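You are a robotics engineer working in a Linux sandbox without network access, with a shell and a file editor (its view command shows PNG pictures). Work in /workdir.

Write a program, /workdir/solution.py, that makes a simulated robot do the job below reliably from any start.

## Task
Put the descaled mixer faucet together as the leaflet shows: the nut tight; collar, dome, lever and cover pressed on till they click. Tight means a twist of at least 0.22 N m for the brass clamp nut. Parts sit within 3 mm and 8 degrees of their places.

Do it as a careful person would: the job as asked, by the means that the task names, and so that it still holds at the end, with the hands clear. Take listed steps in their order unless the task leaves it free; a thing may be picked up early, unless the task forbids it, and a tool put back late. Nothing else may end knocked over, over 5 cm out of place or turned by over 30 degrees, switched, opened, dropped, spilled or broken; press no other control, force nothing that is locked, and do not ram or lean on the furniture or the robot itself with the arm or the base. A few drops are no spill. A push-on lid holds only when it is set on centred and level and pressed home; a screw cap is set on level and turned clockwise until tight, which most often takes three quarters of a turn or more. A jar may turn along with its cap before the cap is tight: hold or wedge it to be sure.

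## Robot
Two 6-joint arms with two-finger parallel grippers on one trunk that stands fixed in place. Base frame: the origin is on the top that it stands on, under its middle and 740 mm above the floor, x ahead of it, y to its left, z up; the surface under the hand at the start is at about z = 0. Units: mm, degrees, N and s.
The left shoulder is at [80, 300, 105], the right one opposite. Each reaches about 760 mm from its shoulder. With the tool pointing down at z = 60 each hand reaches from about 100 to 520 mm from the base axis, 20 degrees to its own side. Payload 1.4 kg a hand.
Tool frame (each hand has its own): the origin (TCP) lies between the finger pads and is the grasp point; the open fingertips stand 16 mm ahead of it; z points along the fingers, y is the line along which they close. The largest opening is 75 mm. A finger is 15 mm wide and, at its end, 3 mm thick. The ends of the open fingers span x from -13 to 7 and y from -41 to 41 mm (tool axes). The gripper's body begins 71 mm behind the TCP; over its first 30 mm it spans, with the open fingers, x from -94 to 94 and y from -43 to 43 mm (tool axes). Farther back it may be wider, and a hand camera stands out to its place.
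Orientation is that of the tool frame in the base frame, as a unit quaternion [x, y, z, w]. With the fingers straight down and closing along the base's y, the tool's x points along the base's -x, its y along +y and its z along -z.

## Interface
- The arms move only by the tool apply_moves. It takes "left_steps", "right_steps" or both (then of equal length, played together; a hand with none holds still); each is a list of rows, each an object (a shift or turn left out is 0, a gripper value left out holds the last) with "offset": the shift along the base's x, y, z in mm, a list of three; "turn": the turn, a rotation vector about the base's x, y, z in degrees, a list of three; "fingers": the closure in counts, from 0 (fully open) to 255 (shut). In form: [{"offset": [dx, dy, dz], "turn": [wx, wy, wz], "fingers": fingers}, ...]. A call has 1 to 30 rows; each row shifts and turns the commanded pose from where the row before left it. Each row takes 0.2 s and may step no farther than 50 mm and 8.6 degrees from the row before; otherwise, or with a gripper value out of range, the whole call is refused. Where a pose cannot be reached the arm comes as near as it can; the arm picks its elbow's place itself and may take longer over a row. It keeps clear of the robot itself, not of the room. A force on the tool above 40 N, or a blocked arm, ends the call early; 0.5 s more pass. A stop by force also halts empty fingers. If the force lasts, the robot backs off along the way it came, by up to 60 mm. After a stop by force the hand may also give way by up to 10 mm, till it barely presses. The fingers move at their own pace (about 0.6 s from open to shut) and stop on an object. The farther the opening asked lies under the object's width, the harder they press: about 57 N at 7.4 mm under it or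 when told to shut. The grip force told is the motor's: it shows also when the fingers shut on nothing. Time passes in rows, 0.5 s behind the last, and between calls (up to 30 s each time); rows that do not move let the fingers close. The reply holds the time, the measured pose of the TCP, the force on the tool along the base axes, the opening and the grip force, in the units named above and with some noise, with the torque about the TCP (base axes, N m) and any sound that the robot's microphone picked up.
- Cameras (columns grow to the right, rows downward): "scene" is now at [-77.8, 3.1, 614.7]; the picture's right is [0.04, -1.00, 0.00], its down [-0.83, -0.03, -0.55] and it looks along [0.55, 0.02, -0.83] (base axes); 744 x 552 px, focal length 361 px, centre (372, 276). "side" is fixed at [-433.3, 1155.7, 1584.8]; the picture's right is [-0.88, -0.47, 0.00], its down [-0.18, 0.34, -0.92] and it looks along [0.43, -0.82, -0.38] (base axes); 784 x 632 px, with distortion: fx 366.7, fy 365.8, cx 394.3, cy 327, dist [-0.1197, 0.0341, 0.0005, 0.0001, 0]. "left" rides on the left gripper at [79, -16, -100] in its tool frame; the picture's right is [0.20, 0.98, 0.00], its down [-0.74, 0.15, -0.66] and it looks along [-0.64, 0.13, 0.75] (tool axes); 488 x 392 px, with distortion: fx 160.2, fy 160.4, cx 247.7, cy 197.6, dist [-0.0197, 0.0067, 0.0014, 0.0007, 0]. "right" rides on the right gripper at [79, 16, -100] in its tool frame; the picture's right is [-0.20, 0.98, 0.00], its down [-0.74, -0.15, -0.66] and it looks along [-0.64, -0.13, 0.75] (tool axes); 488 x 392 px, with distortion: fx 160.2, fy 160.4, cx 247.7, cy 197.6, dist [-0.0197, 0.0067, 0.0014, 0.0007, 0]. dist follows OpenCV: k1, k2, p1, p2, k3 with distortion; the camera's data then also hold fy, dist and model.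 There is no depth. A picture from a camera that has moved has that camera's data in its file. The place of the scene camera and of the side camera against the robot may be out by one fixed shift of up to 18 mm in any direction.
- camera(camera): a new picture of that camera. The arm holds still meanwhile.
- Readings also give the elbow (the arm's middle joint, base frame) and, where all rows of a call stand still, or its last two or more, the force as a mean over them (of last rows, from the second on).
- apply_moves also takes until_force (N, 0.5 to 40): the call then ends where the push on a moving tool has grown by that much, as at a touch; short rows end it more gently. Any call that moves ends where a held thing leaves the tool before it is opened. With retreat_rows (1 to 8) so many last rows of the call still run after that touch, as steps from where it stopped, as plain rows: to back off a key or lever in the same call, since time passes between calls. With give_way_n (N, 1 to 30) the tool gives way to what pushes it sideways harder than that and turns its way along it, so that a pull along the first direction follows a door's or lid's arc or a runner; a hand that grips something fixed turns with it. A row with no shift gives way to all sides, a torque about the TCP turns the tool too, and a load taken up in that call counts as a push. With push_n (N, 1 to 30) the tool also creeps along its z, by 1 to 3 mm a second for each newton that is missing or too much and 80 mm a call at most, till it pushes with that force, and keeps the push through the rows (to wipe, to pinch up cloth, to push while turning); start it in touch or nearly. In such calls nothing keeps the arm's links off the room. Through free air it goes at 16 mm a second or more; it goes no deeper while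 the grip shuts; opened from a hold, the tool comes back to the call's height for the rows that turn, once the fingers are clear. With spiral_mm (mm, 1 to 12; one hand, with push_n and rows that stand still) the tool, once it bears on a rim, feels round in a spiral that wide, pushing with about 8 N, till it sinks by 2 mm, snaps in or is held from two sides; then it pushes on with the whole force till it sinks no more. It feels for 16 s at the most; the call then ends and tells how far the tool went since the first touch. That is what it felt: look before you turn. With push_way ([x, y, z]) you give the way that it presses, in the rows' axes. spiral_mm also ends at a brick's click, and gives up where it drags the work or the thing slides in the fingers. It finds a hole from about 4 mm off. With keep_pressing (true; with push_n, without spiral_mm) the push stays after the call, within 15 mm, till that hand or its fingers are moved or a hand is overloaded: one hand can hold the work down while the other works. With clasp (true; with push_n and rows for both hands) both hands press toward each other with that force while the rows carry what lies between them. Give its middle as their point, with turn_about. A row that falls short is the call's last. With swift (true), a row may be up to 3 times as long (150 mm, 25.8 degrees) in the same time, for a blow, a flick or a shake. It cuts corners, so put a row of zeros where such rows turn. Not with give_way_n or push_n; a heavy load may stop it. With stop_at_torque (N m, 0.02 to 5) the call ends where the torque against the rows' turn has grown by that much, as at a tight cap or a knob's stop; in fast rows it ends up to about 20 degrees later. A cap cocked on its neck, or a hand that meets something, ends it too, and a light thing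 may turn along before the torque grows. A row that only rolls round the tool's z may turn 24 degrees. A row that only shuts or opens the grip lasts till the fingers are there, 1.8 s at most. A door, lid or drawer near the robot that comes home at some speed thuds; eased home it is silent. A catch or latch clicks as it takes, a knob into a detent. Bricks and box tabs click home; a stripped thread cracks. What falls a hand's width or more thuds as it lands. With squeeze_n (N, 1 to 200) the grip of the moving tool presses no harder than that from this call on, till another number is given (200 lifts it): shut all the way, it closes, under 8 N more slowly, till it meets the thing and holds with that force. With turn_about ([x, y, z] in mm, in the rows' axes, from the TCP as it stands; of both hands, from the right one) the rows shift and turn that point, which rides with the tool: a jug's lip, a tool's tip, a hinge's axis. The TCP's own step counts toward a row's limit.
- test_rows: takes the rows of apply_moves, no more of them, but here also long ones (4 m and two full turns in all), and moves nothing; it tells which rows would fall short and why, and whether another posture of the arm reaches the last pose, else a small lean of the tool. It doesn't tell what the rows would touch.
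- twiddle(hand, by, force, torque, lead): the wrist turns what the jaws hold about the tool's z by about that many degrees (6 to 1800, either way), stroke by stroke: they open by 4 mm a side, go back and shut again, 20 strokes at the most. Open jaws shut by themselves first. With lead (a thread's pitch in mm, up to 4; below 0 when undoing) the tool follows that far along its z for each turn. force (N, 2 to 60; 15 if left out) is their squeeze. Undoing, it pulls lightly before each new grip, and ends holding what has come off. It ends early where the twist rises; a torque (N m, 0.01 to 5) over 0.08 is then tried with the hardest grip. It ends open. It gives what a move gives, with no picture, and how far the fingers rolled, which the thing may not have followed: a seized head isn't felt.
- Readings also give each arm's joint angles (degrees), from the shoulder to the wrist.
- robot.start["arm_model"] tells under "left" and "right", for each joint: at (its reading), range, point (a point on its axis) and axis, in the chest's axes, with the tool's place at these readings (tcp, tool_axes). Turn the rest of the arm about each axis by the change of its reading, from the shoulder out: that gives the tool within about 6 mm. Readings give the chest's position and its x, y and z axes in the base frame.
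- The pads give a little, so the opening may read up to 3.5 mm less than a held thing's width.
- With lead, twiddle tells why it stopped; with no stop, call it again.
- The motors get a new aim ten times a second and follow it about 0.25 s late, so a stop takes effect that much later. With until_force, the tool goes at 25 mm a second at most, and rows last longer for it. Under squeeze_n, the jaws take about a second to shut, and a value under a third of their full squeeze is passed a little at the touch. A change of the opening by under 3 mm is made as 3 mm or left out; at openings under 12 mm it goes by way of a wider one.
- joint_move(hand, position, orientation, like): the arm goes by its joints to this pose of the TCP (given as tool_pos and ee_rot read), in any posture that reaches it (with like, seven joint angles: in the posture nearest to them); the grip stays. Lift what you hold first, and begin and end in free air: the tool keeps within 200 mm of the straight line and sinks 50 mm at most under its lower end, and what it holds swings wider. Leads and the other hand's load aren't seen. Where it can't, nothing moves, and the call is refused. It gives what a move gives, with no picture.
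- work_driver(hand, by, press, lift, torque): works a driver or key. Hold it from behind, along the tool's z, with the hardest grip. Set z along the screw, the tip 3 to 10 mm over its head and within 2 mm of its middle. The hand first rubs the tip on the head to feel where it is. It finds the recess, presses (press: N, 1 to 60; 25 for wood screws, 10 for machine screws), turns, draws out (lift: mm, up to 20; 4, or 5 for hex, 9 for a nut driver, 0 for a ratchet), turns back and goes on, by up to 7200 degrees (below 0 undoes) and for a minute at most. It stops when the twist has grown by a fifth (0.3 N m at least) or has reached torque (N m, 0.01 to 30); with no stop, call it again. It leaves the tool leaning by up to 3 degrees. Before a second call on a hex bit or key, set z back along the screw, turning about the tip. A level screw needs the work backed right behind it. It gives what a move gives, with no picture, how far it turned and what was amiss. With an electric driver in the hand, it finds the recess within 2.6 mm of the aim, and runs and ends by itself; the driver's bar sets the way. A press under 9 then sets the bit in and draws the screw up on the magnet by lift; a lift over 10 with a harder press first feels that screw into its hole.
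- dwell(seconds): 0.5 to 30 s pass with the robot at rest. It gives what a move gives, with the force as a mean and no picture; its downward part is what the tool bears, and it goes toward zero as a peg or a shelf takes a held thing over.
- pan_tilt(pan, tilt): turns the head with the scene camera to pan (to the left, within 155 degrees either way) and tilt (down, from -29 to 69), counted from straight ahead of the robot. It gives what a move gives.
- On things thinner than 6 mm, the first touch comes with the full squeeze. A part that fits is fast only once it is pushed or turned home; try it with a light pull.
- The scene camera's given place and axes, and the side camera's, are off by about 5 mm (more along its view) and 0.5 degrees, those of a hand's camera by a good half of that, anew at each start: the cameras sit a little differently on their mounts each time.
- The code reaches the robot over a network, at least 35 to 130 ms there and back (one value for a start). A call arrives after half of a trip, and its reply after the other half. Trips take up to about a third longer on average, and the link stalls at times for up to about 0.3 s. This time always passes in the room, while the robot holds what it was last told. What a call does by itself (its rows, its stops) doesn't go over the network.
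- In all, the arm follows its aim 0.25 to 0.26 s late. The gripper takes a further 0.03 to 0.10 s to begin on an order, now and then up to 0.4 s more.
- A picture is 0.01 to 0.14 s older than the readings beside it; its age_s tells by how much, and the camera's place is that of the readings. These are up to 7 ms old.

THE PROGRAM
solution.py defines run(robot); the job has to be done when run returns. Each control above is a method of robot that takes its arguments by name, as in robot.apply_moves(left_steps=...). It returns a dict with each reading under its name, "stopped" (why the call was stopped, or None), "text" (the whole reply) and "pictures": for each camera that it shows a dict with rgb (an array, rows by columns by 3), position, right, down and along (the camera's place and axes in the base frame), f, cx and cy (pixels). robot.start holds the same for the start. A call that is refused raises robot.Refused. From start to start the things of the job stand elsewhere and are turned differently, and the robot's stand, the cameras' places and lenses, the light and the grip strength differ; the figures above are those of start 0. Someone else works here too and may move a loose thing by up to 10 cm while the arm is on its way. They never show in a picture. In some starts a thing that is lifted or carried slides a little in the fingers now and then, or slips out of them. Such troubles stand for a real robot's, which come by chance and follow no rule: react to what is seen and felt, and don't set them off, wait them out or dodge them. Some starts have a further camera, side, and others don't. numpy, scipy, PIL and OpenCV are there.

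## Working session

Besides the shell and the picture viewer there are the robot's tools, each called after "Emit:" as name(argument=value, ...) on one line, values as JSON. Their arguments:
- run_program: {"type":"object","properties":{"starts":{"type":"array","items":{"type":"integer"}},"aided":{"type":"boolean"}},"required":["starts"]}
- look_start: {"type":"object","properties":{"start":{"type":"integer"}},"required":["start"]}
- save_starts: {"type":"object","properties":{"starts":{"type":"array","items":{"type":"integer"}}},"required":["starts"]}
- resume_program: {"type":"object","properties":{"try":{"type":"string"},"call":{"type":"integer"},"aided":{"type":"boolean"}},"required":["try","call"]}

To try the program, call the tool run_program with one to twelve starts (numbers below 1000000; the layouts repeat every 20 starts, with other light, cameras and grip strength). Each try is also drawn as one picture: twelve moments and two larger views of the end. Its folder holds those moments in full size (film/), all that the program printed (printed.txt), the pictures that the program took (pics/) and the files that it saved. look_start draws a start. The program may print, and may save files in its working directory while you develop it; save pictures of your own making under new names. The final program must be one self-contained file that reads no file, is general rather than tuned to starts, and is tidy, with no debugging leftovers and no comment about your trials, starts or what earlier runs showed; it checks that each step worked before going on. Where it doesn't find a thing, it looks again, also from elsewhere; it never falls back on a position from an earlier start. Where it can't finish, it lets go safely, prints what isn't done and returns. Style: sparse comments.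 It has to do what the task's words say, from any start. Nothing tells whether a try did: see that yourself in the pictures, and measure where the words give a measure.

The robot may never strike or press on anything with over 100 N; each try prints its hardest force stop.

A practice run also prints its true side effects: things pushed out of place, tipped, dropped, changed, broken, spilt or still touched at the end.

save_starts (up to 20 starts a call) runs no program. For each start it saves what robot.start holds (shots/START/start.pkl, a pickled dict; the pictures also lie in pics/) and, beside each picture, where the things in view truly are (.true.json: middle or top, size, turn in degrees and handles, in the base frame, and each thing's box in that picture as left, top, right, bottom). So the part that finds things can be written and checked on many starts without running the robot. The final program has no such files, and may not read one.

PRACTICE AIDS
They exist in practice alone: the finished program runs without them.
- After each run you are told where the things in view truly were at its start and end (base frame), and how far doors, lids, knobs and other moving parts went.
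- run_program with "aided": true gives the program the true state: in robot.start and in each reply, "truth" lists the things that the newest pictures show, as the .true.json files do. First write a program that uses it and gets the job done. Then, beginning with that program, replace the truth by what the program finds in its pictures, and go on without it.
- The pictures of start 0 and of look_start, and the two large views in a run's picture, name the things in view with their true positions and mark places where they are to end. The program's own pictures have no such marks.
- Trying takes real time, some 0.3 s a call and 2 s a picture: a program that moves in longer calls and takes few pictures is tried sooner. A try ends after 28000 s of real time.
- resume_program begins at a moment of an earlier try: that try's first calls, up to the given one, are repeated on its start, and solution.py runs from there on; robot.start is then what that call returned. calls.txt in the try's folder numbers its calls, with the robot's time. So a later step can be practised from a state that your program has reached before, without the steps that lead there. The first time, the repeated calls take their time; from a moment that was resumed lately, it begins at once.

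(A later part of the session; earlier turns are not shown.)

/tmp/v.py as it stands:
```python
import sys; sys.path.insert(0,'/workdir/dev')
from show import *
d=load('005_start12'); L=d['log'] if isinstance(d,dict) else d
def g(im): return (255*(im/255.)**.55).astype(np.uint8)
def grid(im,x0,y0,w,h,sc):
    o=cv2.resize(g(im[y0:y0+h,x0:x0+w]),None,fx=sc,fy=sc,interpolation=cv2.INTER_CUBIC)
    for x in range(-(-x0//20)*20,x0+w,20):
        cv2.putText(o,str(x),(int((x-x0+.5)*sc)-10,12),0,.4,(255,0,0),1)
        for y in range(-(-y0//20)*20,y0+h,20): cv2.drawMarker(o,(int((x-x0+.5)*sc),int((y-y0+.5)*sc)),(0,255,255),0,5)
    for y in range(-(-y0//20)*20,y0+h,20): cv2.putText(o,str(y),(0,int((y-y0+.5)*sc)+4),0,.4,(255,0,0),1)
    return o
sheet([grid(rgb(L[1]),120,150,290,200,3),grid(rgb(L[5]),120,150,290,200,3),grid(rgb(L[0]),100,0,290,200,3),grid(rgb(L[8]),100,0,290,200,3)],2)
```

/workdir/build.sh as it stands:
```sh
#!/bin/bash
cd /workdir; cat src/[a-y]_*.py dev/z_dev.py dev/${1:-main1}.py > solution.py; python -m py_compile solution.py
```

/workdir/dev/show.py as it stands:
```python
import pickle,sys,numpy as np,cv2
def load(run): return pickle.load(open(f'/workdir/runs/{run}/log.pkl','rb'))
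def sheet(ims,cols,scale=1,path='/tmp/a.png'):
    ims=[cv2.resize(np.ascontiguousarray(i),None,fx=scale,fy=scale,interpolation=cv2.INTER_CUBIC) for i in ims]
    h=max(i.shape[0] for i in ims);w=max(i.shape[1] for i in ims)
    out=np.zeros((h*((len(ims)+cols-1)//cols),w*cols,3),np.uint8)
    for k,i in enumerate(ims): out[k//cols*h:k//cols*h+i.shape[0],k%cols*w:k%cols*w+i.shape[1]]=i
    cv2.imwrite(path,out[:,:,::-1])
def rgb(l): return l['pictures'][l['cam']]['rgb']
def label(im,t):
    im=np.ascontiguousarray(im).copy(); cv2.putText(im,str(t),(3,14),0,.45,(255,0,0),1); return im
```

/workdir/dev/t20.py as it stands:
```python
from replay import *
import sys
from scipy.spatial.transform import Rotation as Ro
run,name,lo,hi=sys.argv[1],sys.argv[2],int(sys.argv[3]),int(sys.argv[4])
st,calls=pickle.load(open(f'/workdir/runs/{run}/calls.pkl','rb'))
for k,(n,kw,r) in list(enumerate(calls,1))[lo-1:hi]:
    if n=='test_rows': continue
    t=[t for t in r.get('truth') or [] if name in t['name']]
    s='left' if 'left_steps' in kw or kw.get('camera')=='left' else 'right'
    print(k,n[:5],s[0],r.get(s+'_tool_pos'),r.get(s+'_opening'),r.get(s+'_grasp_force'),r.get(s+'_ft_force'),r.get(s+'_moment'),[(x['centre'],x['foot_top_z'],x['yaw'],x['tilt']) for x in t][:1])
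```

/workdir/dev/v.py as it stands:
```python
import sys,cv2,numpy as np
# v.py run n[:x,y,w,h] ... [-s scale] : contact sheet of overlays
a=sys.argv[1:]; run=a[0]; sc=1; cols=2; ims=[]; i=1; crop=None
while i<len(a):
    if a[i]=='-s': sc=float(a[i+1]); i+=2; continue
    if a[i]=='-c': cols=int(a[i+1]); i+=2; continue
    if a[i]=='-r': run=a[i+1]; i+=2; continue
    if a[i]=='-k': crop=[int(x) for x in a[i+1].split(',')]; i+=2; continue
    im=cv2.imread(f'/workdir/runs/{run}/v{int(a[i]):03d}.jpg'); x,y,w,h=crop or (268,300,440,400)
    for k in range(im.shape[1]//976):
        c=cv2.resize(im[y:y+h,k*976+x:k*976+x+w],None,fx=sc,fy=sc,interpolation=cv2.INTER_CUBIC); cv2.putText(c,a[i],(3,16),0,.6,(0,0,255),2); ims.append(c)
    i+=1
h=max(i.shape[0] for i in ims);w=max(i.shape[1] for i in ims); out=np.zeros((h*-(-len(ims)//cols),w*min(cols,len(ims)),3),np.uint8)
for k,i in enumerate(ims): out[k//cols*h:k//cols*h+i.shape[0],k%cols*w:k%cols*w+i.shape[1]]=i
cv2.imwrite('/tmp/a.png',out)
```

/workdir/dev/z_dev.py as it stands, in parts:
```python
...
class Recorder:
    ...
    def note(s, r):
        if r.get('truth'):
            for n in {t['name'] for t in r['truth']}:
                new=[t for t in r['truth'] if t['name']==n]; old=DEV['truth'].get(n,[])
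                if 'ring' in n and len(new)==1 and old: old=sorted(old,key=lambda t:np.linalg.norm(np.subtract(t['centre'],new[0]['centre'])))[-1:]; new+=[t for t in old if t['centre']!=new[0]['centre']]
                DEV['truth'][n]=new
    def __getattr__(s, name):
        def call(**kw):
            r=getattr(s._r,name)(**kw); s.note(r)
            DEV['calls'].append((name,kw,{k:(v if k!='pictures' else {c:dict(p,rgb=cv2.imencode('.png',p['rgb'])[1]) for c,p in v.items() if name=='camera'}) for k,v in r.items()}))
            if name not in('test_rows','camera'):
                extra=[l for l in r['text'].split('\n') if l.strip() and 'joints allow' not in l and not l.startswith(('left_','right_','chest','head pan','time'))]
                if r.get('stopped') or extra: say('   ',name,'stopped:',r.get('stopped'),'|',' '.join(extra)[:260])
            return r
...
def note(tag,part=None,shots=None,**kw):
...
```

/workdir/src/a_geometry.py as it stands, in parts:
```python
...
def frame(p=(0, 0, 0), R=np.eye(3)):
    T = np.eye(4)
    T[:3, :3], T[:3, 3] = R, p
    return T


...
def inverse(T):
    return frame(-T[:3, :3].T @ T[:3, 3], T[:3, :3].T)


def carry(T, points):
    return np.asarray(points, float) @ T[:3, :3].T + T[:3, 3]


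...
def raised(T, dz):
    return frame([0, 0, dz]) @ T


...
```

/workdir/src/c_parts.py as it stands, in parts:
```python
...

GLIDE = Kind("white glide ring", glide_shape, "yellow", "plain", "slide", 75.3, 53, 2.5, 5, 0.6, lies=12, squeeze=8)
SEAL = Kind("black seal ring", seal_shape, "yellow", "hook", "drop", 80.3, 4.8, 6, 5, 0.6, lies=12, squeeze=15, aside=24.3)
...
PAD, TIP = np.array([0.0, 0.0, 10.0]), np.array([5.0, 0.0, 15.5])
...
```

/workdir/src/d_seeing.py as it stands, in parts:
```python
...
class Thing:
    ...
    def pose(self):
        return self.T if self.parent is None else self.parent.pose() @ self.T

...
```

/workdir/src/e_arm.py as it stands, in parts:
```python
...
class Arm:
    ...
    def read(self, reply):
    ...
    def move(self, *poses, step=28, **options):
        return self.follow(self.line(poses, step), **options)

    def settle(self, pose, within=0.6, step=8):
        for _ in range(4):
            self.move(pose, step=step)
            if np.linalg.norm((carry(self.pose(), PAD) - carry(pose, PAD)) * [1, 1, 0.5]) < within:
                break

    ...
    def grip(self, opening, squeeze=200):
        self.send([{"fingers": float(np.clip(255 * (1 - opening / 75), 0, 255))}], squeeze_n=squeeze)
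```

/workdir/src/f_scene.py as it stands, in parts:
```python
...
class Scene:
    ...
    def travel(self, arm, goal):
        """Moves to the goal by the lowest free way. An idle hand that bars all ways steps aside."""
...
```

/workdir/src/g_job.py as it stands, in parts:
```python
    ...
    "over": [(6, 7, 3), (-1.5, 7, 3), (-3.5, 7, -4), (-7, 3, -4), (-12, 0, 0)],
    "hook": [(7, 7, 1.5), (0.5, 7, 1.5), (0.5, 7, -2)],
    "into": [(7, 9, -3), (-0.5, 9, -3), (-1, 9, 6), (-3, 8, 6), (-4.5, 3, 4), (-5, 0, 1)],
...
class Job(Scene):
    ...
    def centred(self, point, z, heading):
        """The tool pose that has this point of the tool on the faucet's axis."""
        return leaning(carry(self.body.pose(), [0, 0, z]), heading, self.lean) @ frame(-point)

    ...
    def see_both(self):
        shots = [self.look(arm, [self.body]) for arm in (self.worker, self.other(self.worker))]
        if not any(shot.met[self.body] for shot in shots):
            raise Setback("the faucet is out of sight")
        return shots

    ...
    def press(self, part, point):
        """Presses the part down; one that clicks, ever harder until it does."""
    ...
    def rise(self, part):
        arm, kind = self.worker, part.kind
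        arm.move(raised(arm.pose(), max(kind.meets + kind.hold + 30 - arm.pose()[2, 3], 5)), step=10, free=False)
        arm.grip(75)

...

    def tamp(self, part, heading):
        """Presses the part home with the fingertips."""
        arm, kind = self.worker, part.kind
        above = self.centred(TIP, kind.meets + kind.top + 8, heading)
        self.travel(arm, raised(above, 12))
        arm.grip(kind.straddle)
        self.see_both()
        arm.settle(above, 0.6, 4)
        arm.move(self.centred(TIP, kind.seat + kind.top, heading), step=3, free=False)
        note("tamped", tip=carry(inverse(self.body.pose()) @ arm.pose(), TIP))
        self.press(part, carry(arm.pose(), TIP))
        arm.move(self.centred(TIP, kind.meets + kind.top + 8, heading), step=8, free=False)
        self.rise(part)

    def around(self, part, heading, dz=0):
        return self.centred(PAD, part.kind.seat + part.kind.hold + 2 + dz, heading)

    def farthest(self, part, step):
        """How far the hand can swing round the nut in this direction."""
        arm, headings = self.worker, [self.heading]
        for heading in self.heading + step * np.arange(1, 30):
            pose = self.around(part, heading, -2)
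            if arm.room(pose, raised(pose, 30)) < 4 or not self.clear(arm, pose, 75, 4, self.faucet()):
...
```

```bash
cd /workdir; python dev/v.py 027_start211 39 40 41 2>&1 | tail -2; python dev/t20.py 027_start211 black 268 312 2>&1 | tail -30 | cut -c1-200
```

```text
281 apply r [363.1, -1.4, 155.9] 44.2 0.6 [3.4, 4.3, 7.8] [-0.15, 0.24, -0.02] [([455.0, -384.0, 15.0], [12.0, 17.0], -83.0, 0)]
282 apply r [364.2, -1.4, 158.4] 44.2 0.9 [4.8, 5.2, 2.2] [-0.16, 0.03, -0.01] [([455.0, -384.0, 15.0], [12.0, 17.0], -83.0, 0)]
283 apply r [336.4, -25.4, 199.9] 44.0 0.0 [-5.2, -5.5, -6.1] [-0.01, -0.12, 0.04] [([455.0, -384.0, 15.0], [12.0, 17.0], -83.0, 0)]
284 apply r [331.8, -30.4, 202.0] 44.0 0.1 [-5.1, -5.5, -5.8] [-0.02, -0.15, 0.03] [([455.0, -384.0, 15.0], [12.0, 17.0], -83.0, 0)]
285 apply r [331.6, -30.4, 203.9] 75.0 0.1 [-4.9, -6.1, -6.5] [0.05, -0.11, 0.02] [([455.0, -384.0, 15.0], [12.0, 17.0], -83.0, 0)]
286 camer r None None None None None [([455.0, -384.0, 15.0], [12.0, 17.0], -83.0, 0)]
287 camer l None None None None None [([455.0, -384.0, 15.0], [12.0, 17.0], -83.0, 0)]
289 apply r [337.6, -27.4, 211.2] 75.0 0.1 [-8.3, -5.1, -6.1] [0.05, -0.13, -0.11] [([455.0, -384.0, 15.0], [12.0, 17.0], -83.0, 0)]
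290 apply r [337.9, -27.2, 211.4] 44.0 0.1 [-6.7, -2.5, -4.6] [-0.01, -0.06, -0.1] [([455.0, -384.0, 15.0], [12.0, 17.0], -83.0, 0)]
291 camer r None None None None None [([455.0, -384.0, 15.0], [12.0, 17.0], -83.0, 0)]
292 camer l None None None None None [([455.0, -384.0, 15.0], [12.0, 17.0], -83.0, 0)]
293 apply r [344.9, -23.1, 196.4] 44.0 0.0 [6.4, 7.4, 5.8] [-0.12, 0.05, -0.12] [([455.0, -384.0, 15.0], [12.0, 17.0], -83.0, 0)]
294 apply r [348.0, -23.5, 199.3] 44.0 0.0 [1.8, 3.2, -0.7] [-0.08, 0.12, -0.08] [([455.0, -384.0, 15.0], [12.0, 17.0], -83.0, 0)]
295 apply r [346.5, -22.1, 198.1] 44.0 0.1 [-2.8, -2.2, -1.8] [-0.02, -0.12, -0.02] [([455.0, -384.0, 15.0], [12.0, 17.0], -83.0, 0)]
296 apply r [344.5, -24.5, 196.8] 44.0 0.1 [-4.9, -3.9, -4.4] [0.06, -0.09, 0.02] [([455.0, -384.0, 15.0], [12.0, 17.0], -83.0, 0)]
297 apply r [346.0, -21.5, 178.3] 44.0 0.4 [-4.2, -8.8, 32.3] [-0.28, 0.91, 0.29] [([455.0, -384.0, 15.0], [12.0, 17.0], -83.0, 0)]
298 apply r [346.0, -21.5, 178.3] 44.0 0.1 [-5.0, -8.3, 32.2] [-0.25, 0.9, 0.3] [([455.0, -384.0, 15.0], [12.0, 17.0], -83.0, 0)]
299 apply r [346.3, -23.3, 187.2] 43.8 0.0 [-0.6, -2.1, 12.9] [-0.07, 0.32, 0.1] [([455.0, -384.0, 15.0], [12.0, 17.0], -83.0, 0)]
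300 apply r [347.5, -23.2, 190.2] 44.0 0.1 [1.5, 1.5, 1.8] [-0.11, 0.03, -0.05] [([455.0, -384.0, 15.0], [12.0, 17.0], -83.0, 0)]
301 apply r [345.6, -26.7, 195.4] 44.0 0.0 [-5.8, -6.2, -6.5] [0.12, 0.02, -0.01] [([455.0, -384.0, 15.0], [12.0, 17.0], -83.0, 0)]
302 apply r [343.8, -28.3, 202.0] 44.0 0.1 [-5.4, -6.3, -6.2] [0.09, -0.01, -0.04] [([455.0, -384.0, 15.0], [12.0, 17.0], -83.0, 0)]
303 apply r [344.1, -28.6, 203.6] 75.0 0.0 [-6.0, -7.4, -6.9] [0.14, 0.01, 0.04] [([455.0, -384.0, 15.0], [12.0, 17.0], -83.0, 0)]
304 camer r None None None None None [([455.0, -384.0, 15.0], [12.0, 17.0], -83.0, 0)]
305 camer l None None None None None [([455.0, -384.0, 15.0], [12.0, 17.0], -83.0, 0)]
307 apply r [339.2, -24.4, 206.9] 75.0 0.1 [-4.5, -7.2, -7.2] [0.13, -0.05, 0.1] [([455.0, -384.0, 15.0], [12.0, 17.0], -83.0, 0)]
308 apply r [339.1, -24.2, 207.0] 44.0 0.0 [-2.5, -6.0, -4.8] [0.04, -0.04, 0.12] [([455.0, -384.0, 15.0], [12.0, 17.0], -83.0, 0)]
309 camer r None None None None None [([455.0, -384.0, 15.0], [12.0, 17.0], -83.0, 0)]
310 camer l None None None None None [([455.0, -384.0, 15.0], [12.0, 17.0], -83.0, 0)]
311 apply r [341.2, -19.8, 193.8] 44.0 0.1 [1.7, -1.2, 3.9] [-0.06, 0.11, 0.09] [([455.0, -384.0, 15.0], [12.0, 17.0], -83.0, 0)]
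312 apply r [339.9, -21.2, 198.8] 44.0 0.0 [1.6, 0.4, -5.0] [0.18, -0.04, -0.02] [([455.0, -384.0, 15.0], [12.0, 17.0], -83.0, 0)]
```

```bash
cd /workdir; cat dev/v.py dev/t20.py
```

```text
import sys,cv2,numpy as np
# v.py run n[:x,y,w,h] ... [-s scale] : contact sheet of overlays
a=sys.argv[1:]; run=a[0]; sc=1; cols=2; ims=[]; i=1; crop=None
while i<len(a):
    if a[i]=='-s': sc=float(a[i+1]); i+=2; continue
    if a[i]=='-c': cols=int(a[i+1]); i+=2; continue
    if a[i]=='-r': run=a[i+1]; i+=2; continue
    if a[i]=='-k': crop=[int(x) for x in a[i+1].split(',')]; i+=2; continue
    im=cv2.imread(f'/workdir/runs/{run}/v{int(a[i]):03d}.jpg'); x,y,w,h=crop or (268,300,440,400)
    for k in range(im.shape[1]//976):
        c=cv2.resize(im[y:y+h,k*976+x:k*976+x+w],None,fx=sc,fy=sc,interpolation=cv2.INTER_CUBIC); cv2.putText(c,a[i],(3,16),0,.6,(0,0,255),2); ims.append(c)
    i+=1
h=max(i.shape[0] for i in ims);w=max(i.shape[1] for i in ims); out=np.zeros((h*-(-len(ims)//cols),w*min(cols,len(ims)),3),np.uint8)
for k,i in enumerate(ims): out[k//cols*h:k//cols*h+i.shape[0],k%cols*w:k%cols*w+i.shape[1]]=i
cv2.imwrite('/tmp/a.png',out)
from replay import *
import sys
from scipy.spatial.transform import Rotation as Ro
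run,name,lo,hi=sys.argv[1],sys.argv[2],int(sys.argv[3]),int(sys.argv[4])
st,calls=pickle.load(open(f'/workdir/runs/{run}/calls.pkl','rb'))
for k,(n,kw,r) in list(enumerate(calls,1))[lo-1:hi]:
    if n=='test_rows': continue
    t=[t for t in r.get('truth') or [] if name in t['name']]
    s='left' if 'left_steps' in kw or kw.get('camera')=='left' else 'right'
    print(k,n[:5],s[0],r.get(s+'_tool_pos'),r.get(s+'_opening'),r.get(s+'_grasp_force'),r.get(s+'_ft_force'),r.get(s+'_moment'),[(x['centre'],x['foot_top_z'],x['yaw'],x['tilt']) for x in t][:1])
```

View /tmp/a.png

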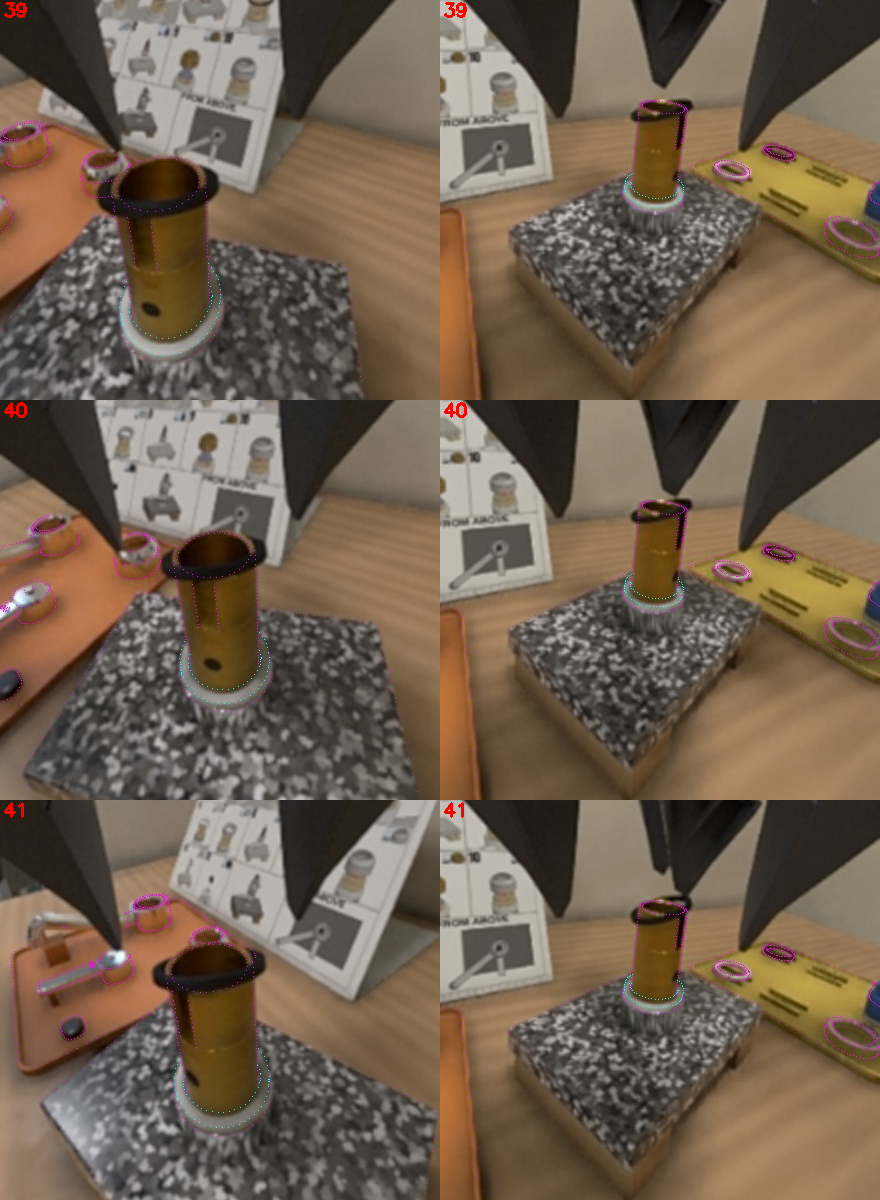

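```bash
cd /workdir; python - <<'E'
import re
p='src/g_job.py'; s=open(p).read()
s=s.replace('"hook": [(7, 7, 1.5), (0.5, 7, 1.5), (0.5, 7, -2)],','"hook": [(7, 7, 1.5), (0.5, 7, 1.5), (0.5, 7, -4)],')
old=s[s.index('    def tamp(self, part, heading):'):s.index('    def around(self')]
new='''    def tamp(self, part, heading):
        """Presses the part home with the fingertips. A seal is first nudged off the rim from both sides."""
        arm, kind = self.worker, part.kind
        above = self.centred(TIP, kind.meets + kind.top + 8, heading)
        self.travel(arm, raised(above, 12))
        self.see_both()
        if kind.fix == "drop":
            beside = self.centred(TIP, kind.meets - 19, heading)
            arm.settle(beside, 1.5)
            arm.move(*[beside @ frame([0, y, 0]) for y in (13.5 * arm.sign, -13.5 * arm.sign, 0)], above, step=5, free=False)
        arm.grip(kind.straddle)
        arm.settle(above, 0.6, 4)
        for z in np.linspace(kind.meets, kind.seat, int((kind.meets - kind.seat) / 12) + 2)[1:] + kind.top:
            arm.move(self.centred(TIP, z, heading), step=3, free=False)
            if carry(arm.pose(), TIP)[2] > z + 6:
                break
        note("tamped", tip=carry(inverse(self.body.pose()) @ arm.pose(), TIP))
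        self.press(part, carry(arm.pose(), TIP))
        arm.move(self.centred(TIP, kind.meets + kind.top + 8, heading), step=8, free=False)
        self.rise(part)

'''
s=s.replace(old,new); open(p,'w').write(s)
p='src/c_parts.py'; s=open(p).read()
s=s.replace('0.6, lies=12, squeeze=8)','0.6, lies=12, squeeze=25)'); open(p,'w').write(s)
p='dev/z_dev.py'; s=open(p).read()
s=s.replace("""not l.startswith(('left_','right_','chest','head pan','time'))]""","""not l.startswith(('left_','right_','chest','head pan','time','stops so far'))]"""); open(p,'w').write(s)
E
./build.sh main1; cat dev/stats.py; cat dev/moved.py
```

```text
"""stat.py PREFIX: met values per tag and part; in-hand shifts."""
import sys,re,glob,collections,numpy as np
M=collections.defaultdict(list); sl=[]
for f in sorted(sum((glob.glob(f'/workdir/runs/{p}*/log.txt') for p in sys.argv[1:]),[])):
    run=f.split('/')[-2]; prev=None
    for l in open(f):
        m=re.match(r'\[(\d+)\] (approach|lifted|align|released) (\S+)',l)
        if not m: continue
        n,tag,p=m.groups(); v=re.findall(r' '+p+r'([01]?\.\d\d)',l.split(' |')[1])
        if v: M[p,tag].append(float(v[-1]))
        q=re.search(r'palm \[(.*?)\]\[(.*?)\]',l)
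        if q:
            x=np.array((q.group(1)+' '+q.group(2)).split(),float)
            if tag=='lifted': prev=0*x
            if prev is not None and (abs(x-prev)[:3].max()>=3 or abs(x-prev)[3:].max()>=4): sl.append(f"{run[4:].replace('start','s')}@{n} {tag[:2]} {p}{(x-prev).astype(int)}".replace('  ',' '))
            prev=x
for p in dict.fromkeys(k[0] for k in M): print(p,*[f"{t[:4]}:"+'/'.join(f'{x:.2f}'[1:] for x in np.percentile(M[p,t],[0,10,50])) for t in('approach','lifted','align','released') if M[p,t]])
print('; '.join(sl))
"""moved.py RUN...: things whose true place jumped while no hand was within 60 mm."""
import sys,pickle,numpy as np
for run in sys.argv[1:]:
    st,calls=pickle.load(open(f'/workdir/runs/{run}/calls.pkl','rb')); last={}; near={}; out=[]
    for k,(n,kw,r) in enumerate([('s',{},st)]+calls):
        for key,c in last.items():
            for s in ('left','right'):
                if s+'_tool_pos' in r and np.linalg.norm(np.array(r[s+'_tool_pos'])-c[0])<50+35*('spout' in key[0] or 'lever' in key[0]): near[key]=1
        for t in r.get('truth') or []:
            c=np.array(t['centre']); keys=[q for q in last if q[0]==t['name']]
            key=min(keys,key=lambda q:np.linalg.norm(last[q][0]-c)) if keys else None
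            if key is None or 'ring' in t['name'] and len(keys)<2 and np.linalg.norm(last[key][0]-c)>110: key=(t['name'],len(keys))
            elif np.linalg.norm(last[key][0]-c)>(12 if 'body' not in key[0] and 'tray' not in key[0] else 5) and not near.get(key) and c[2]<85 and 'label' not in key[0] and abs(c[2]-last[key][0][2])<12: out.append(f"{t['name'].split()[-1]}@{k}{(c-last[key][0]).astype(int)}y{t['yaw']-last[key][1]:.0f}t{t['tilt']}")
            last[key]=(c,t['yaw']); near[key]=0
    print(run,*out[:6])
```

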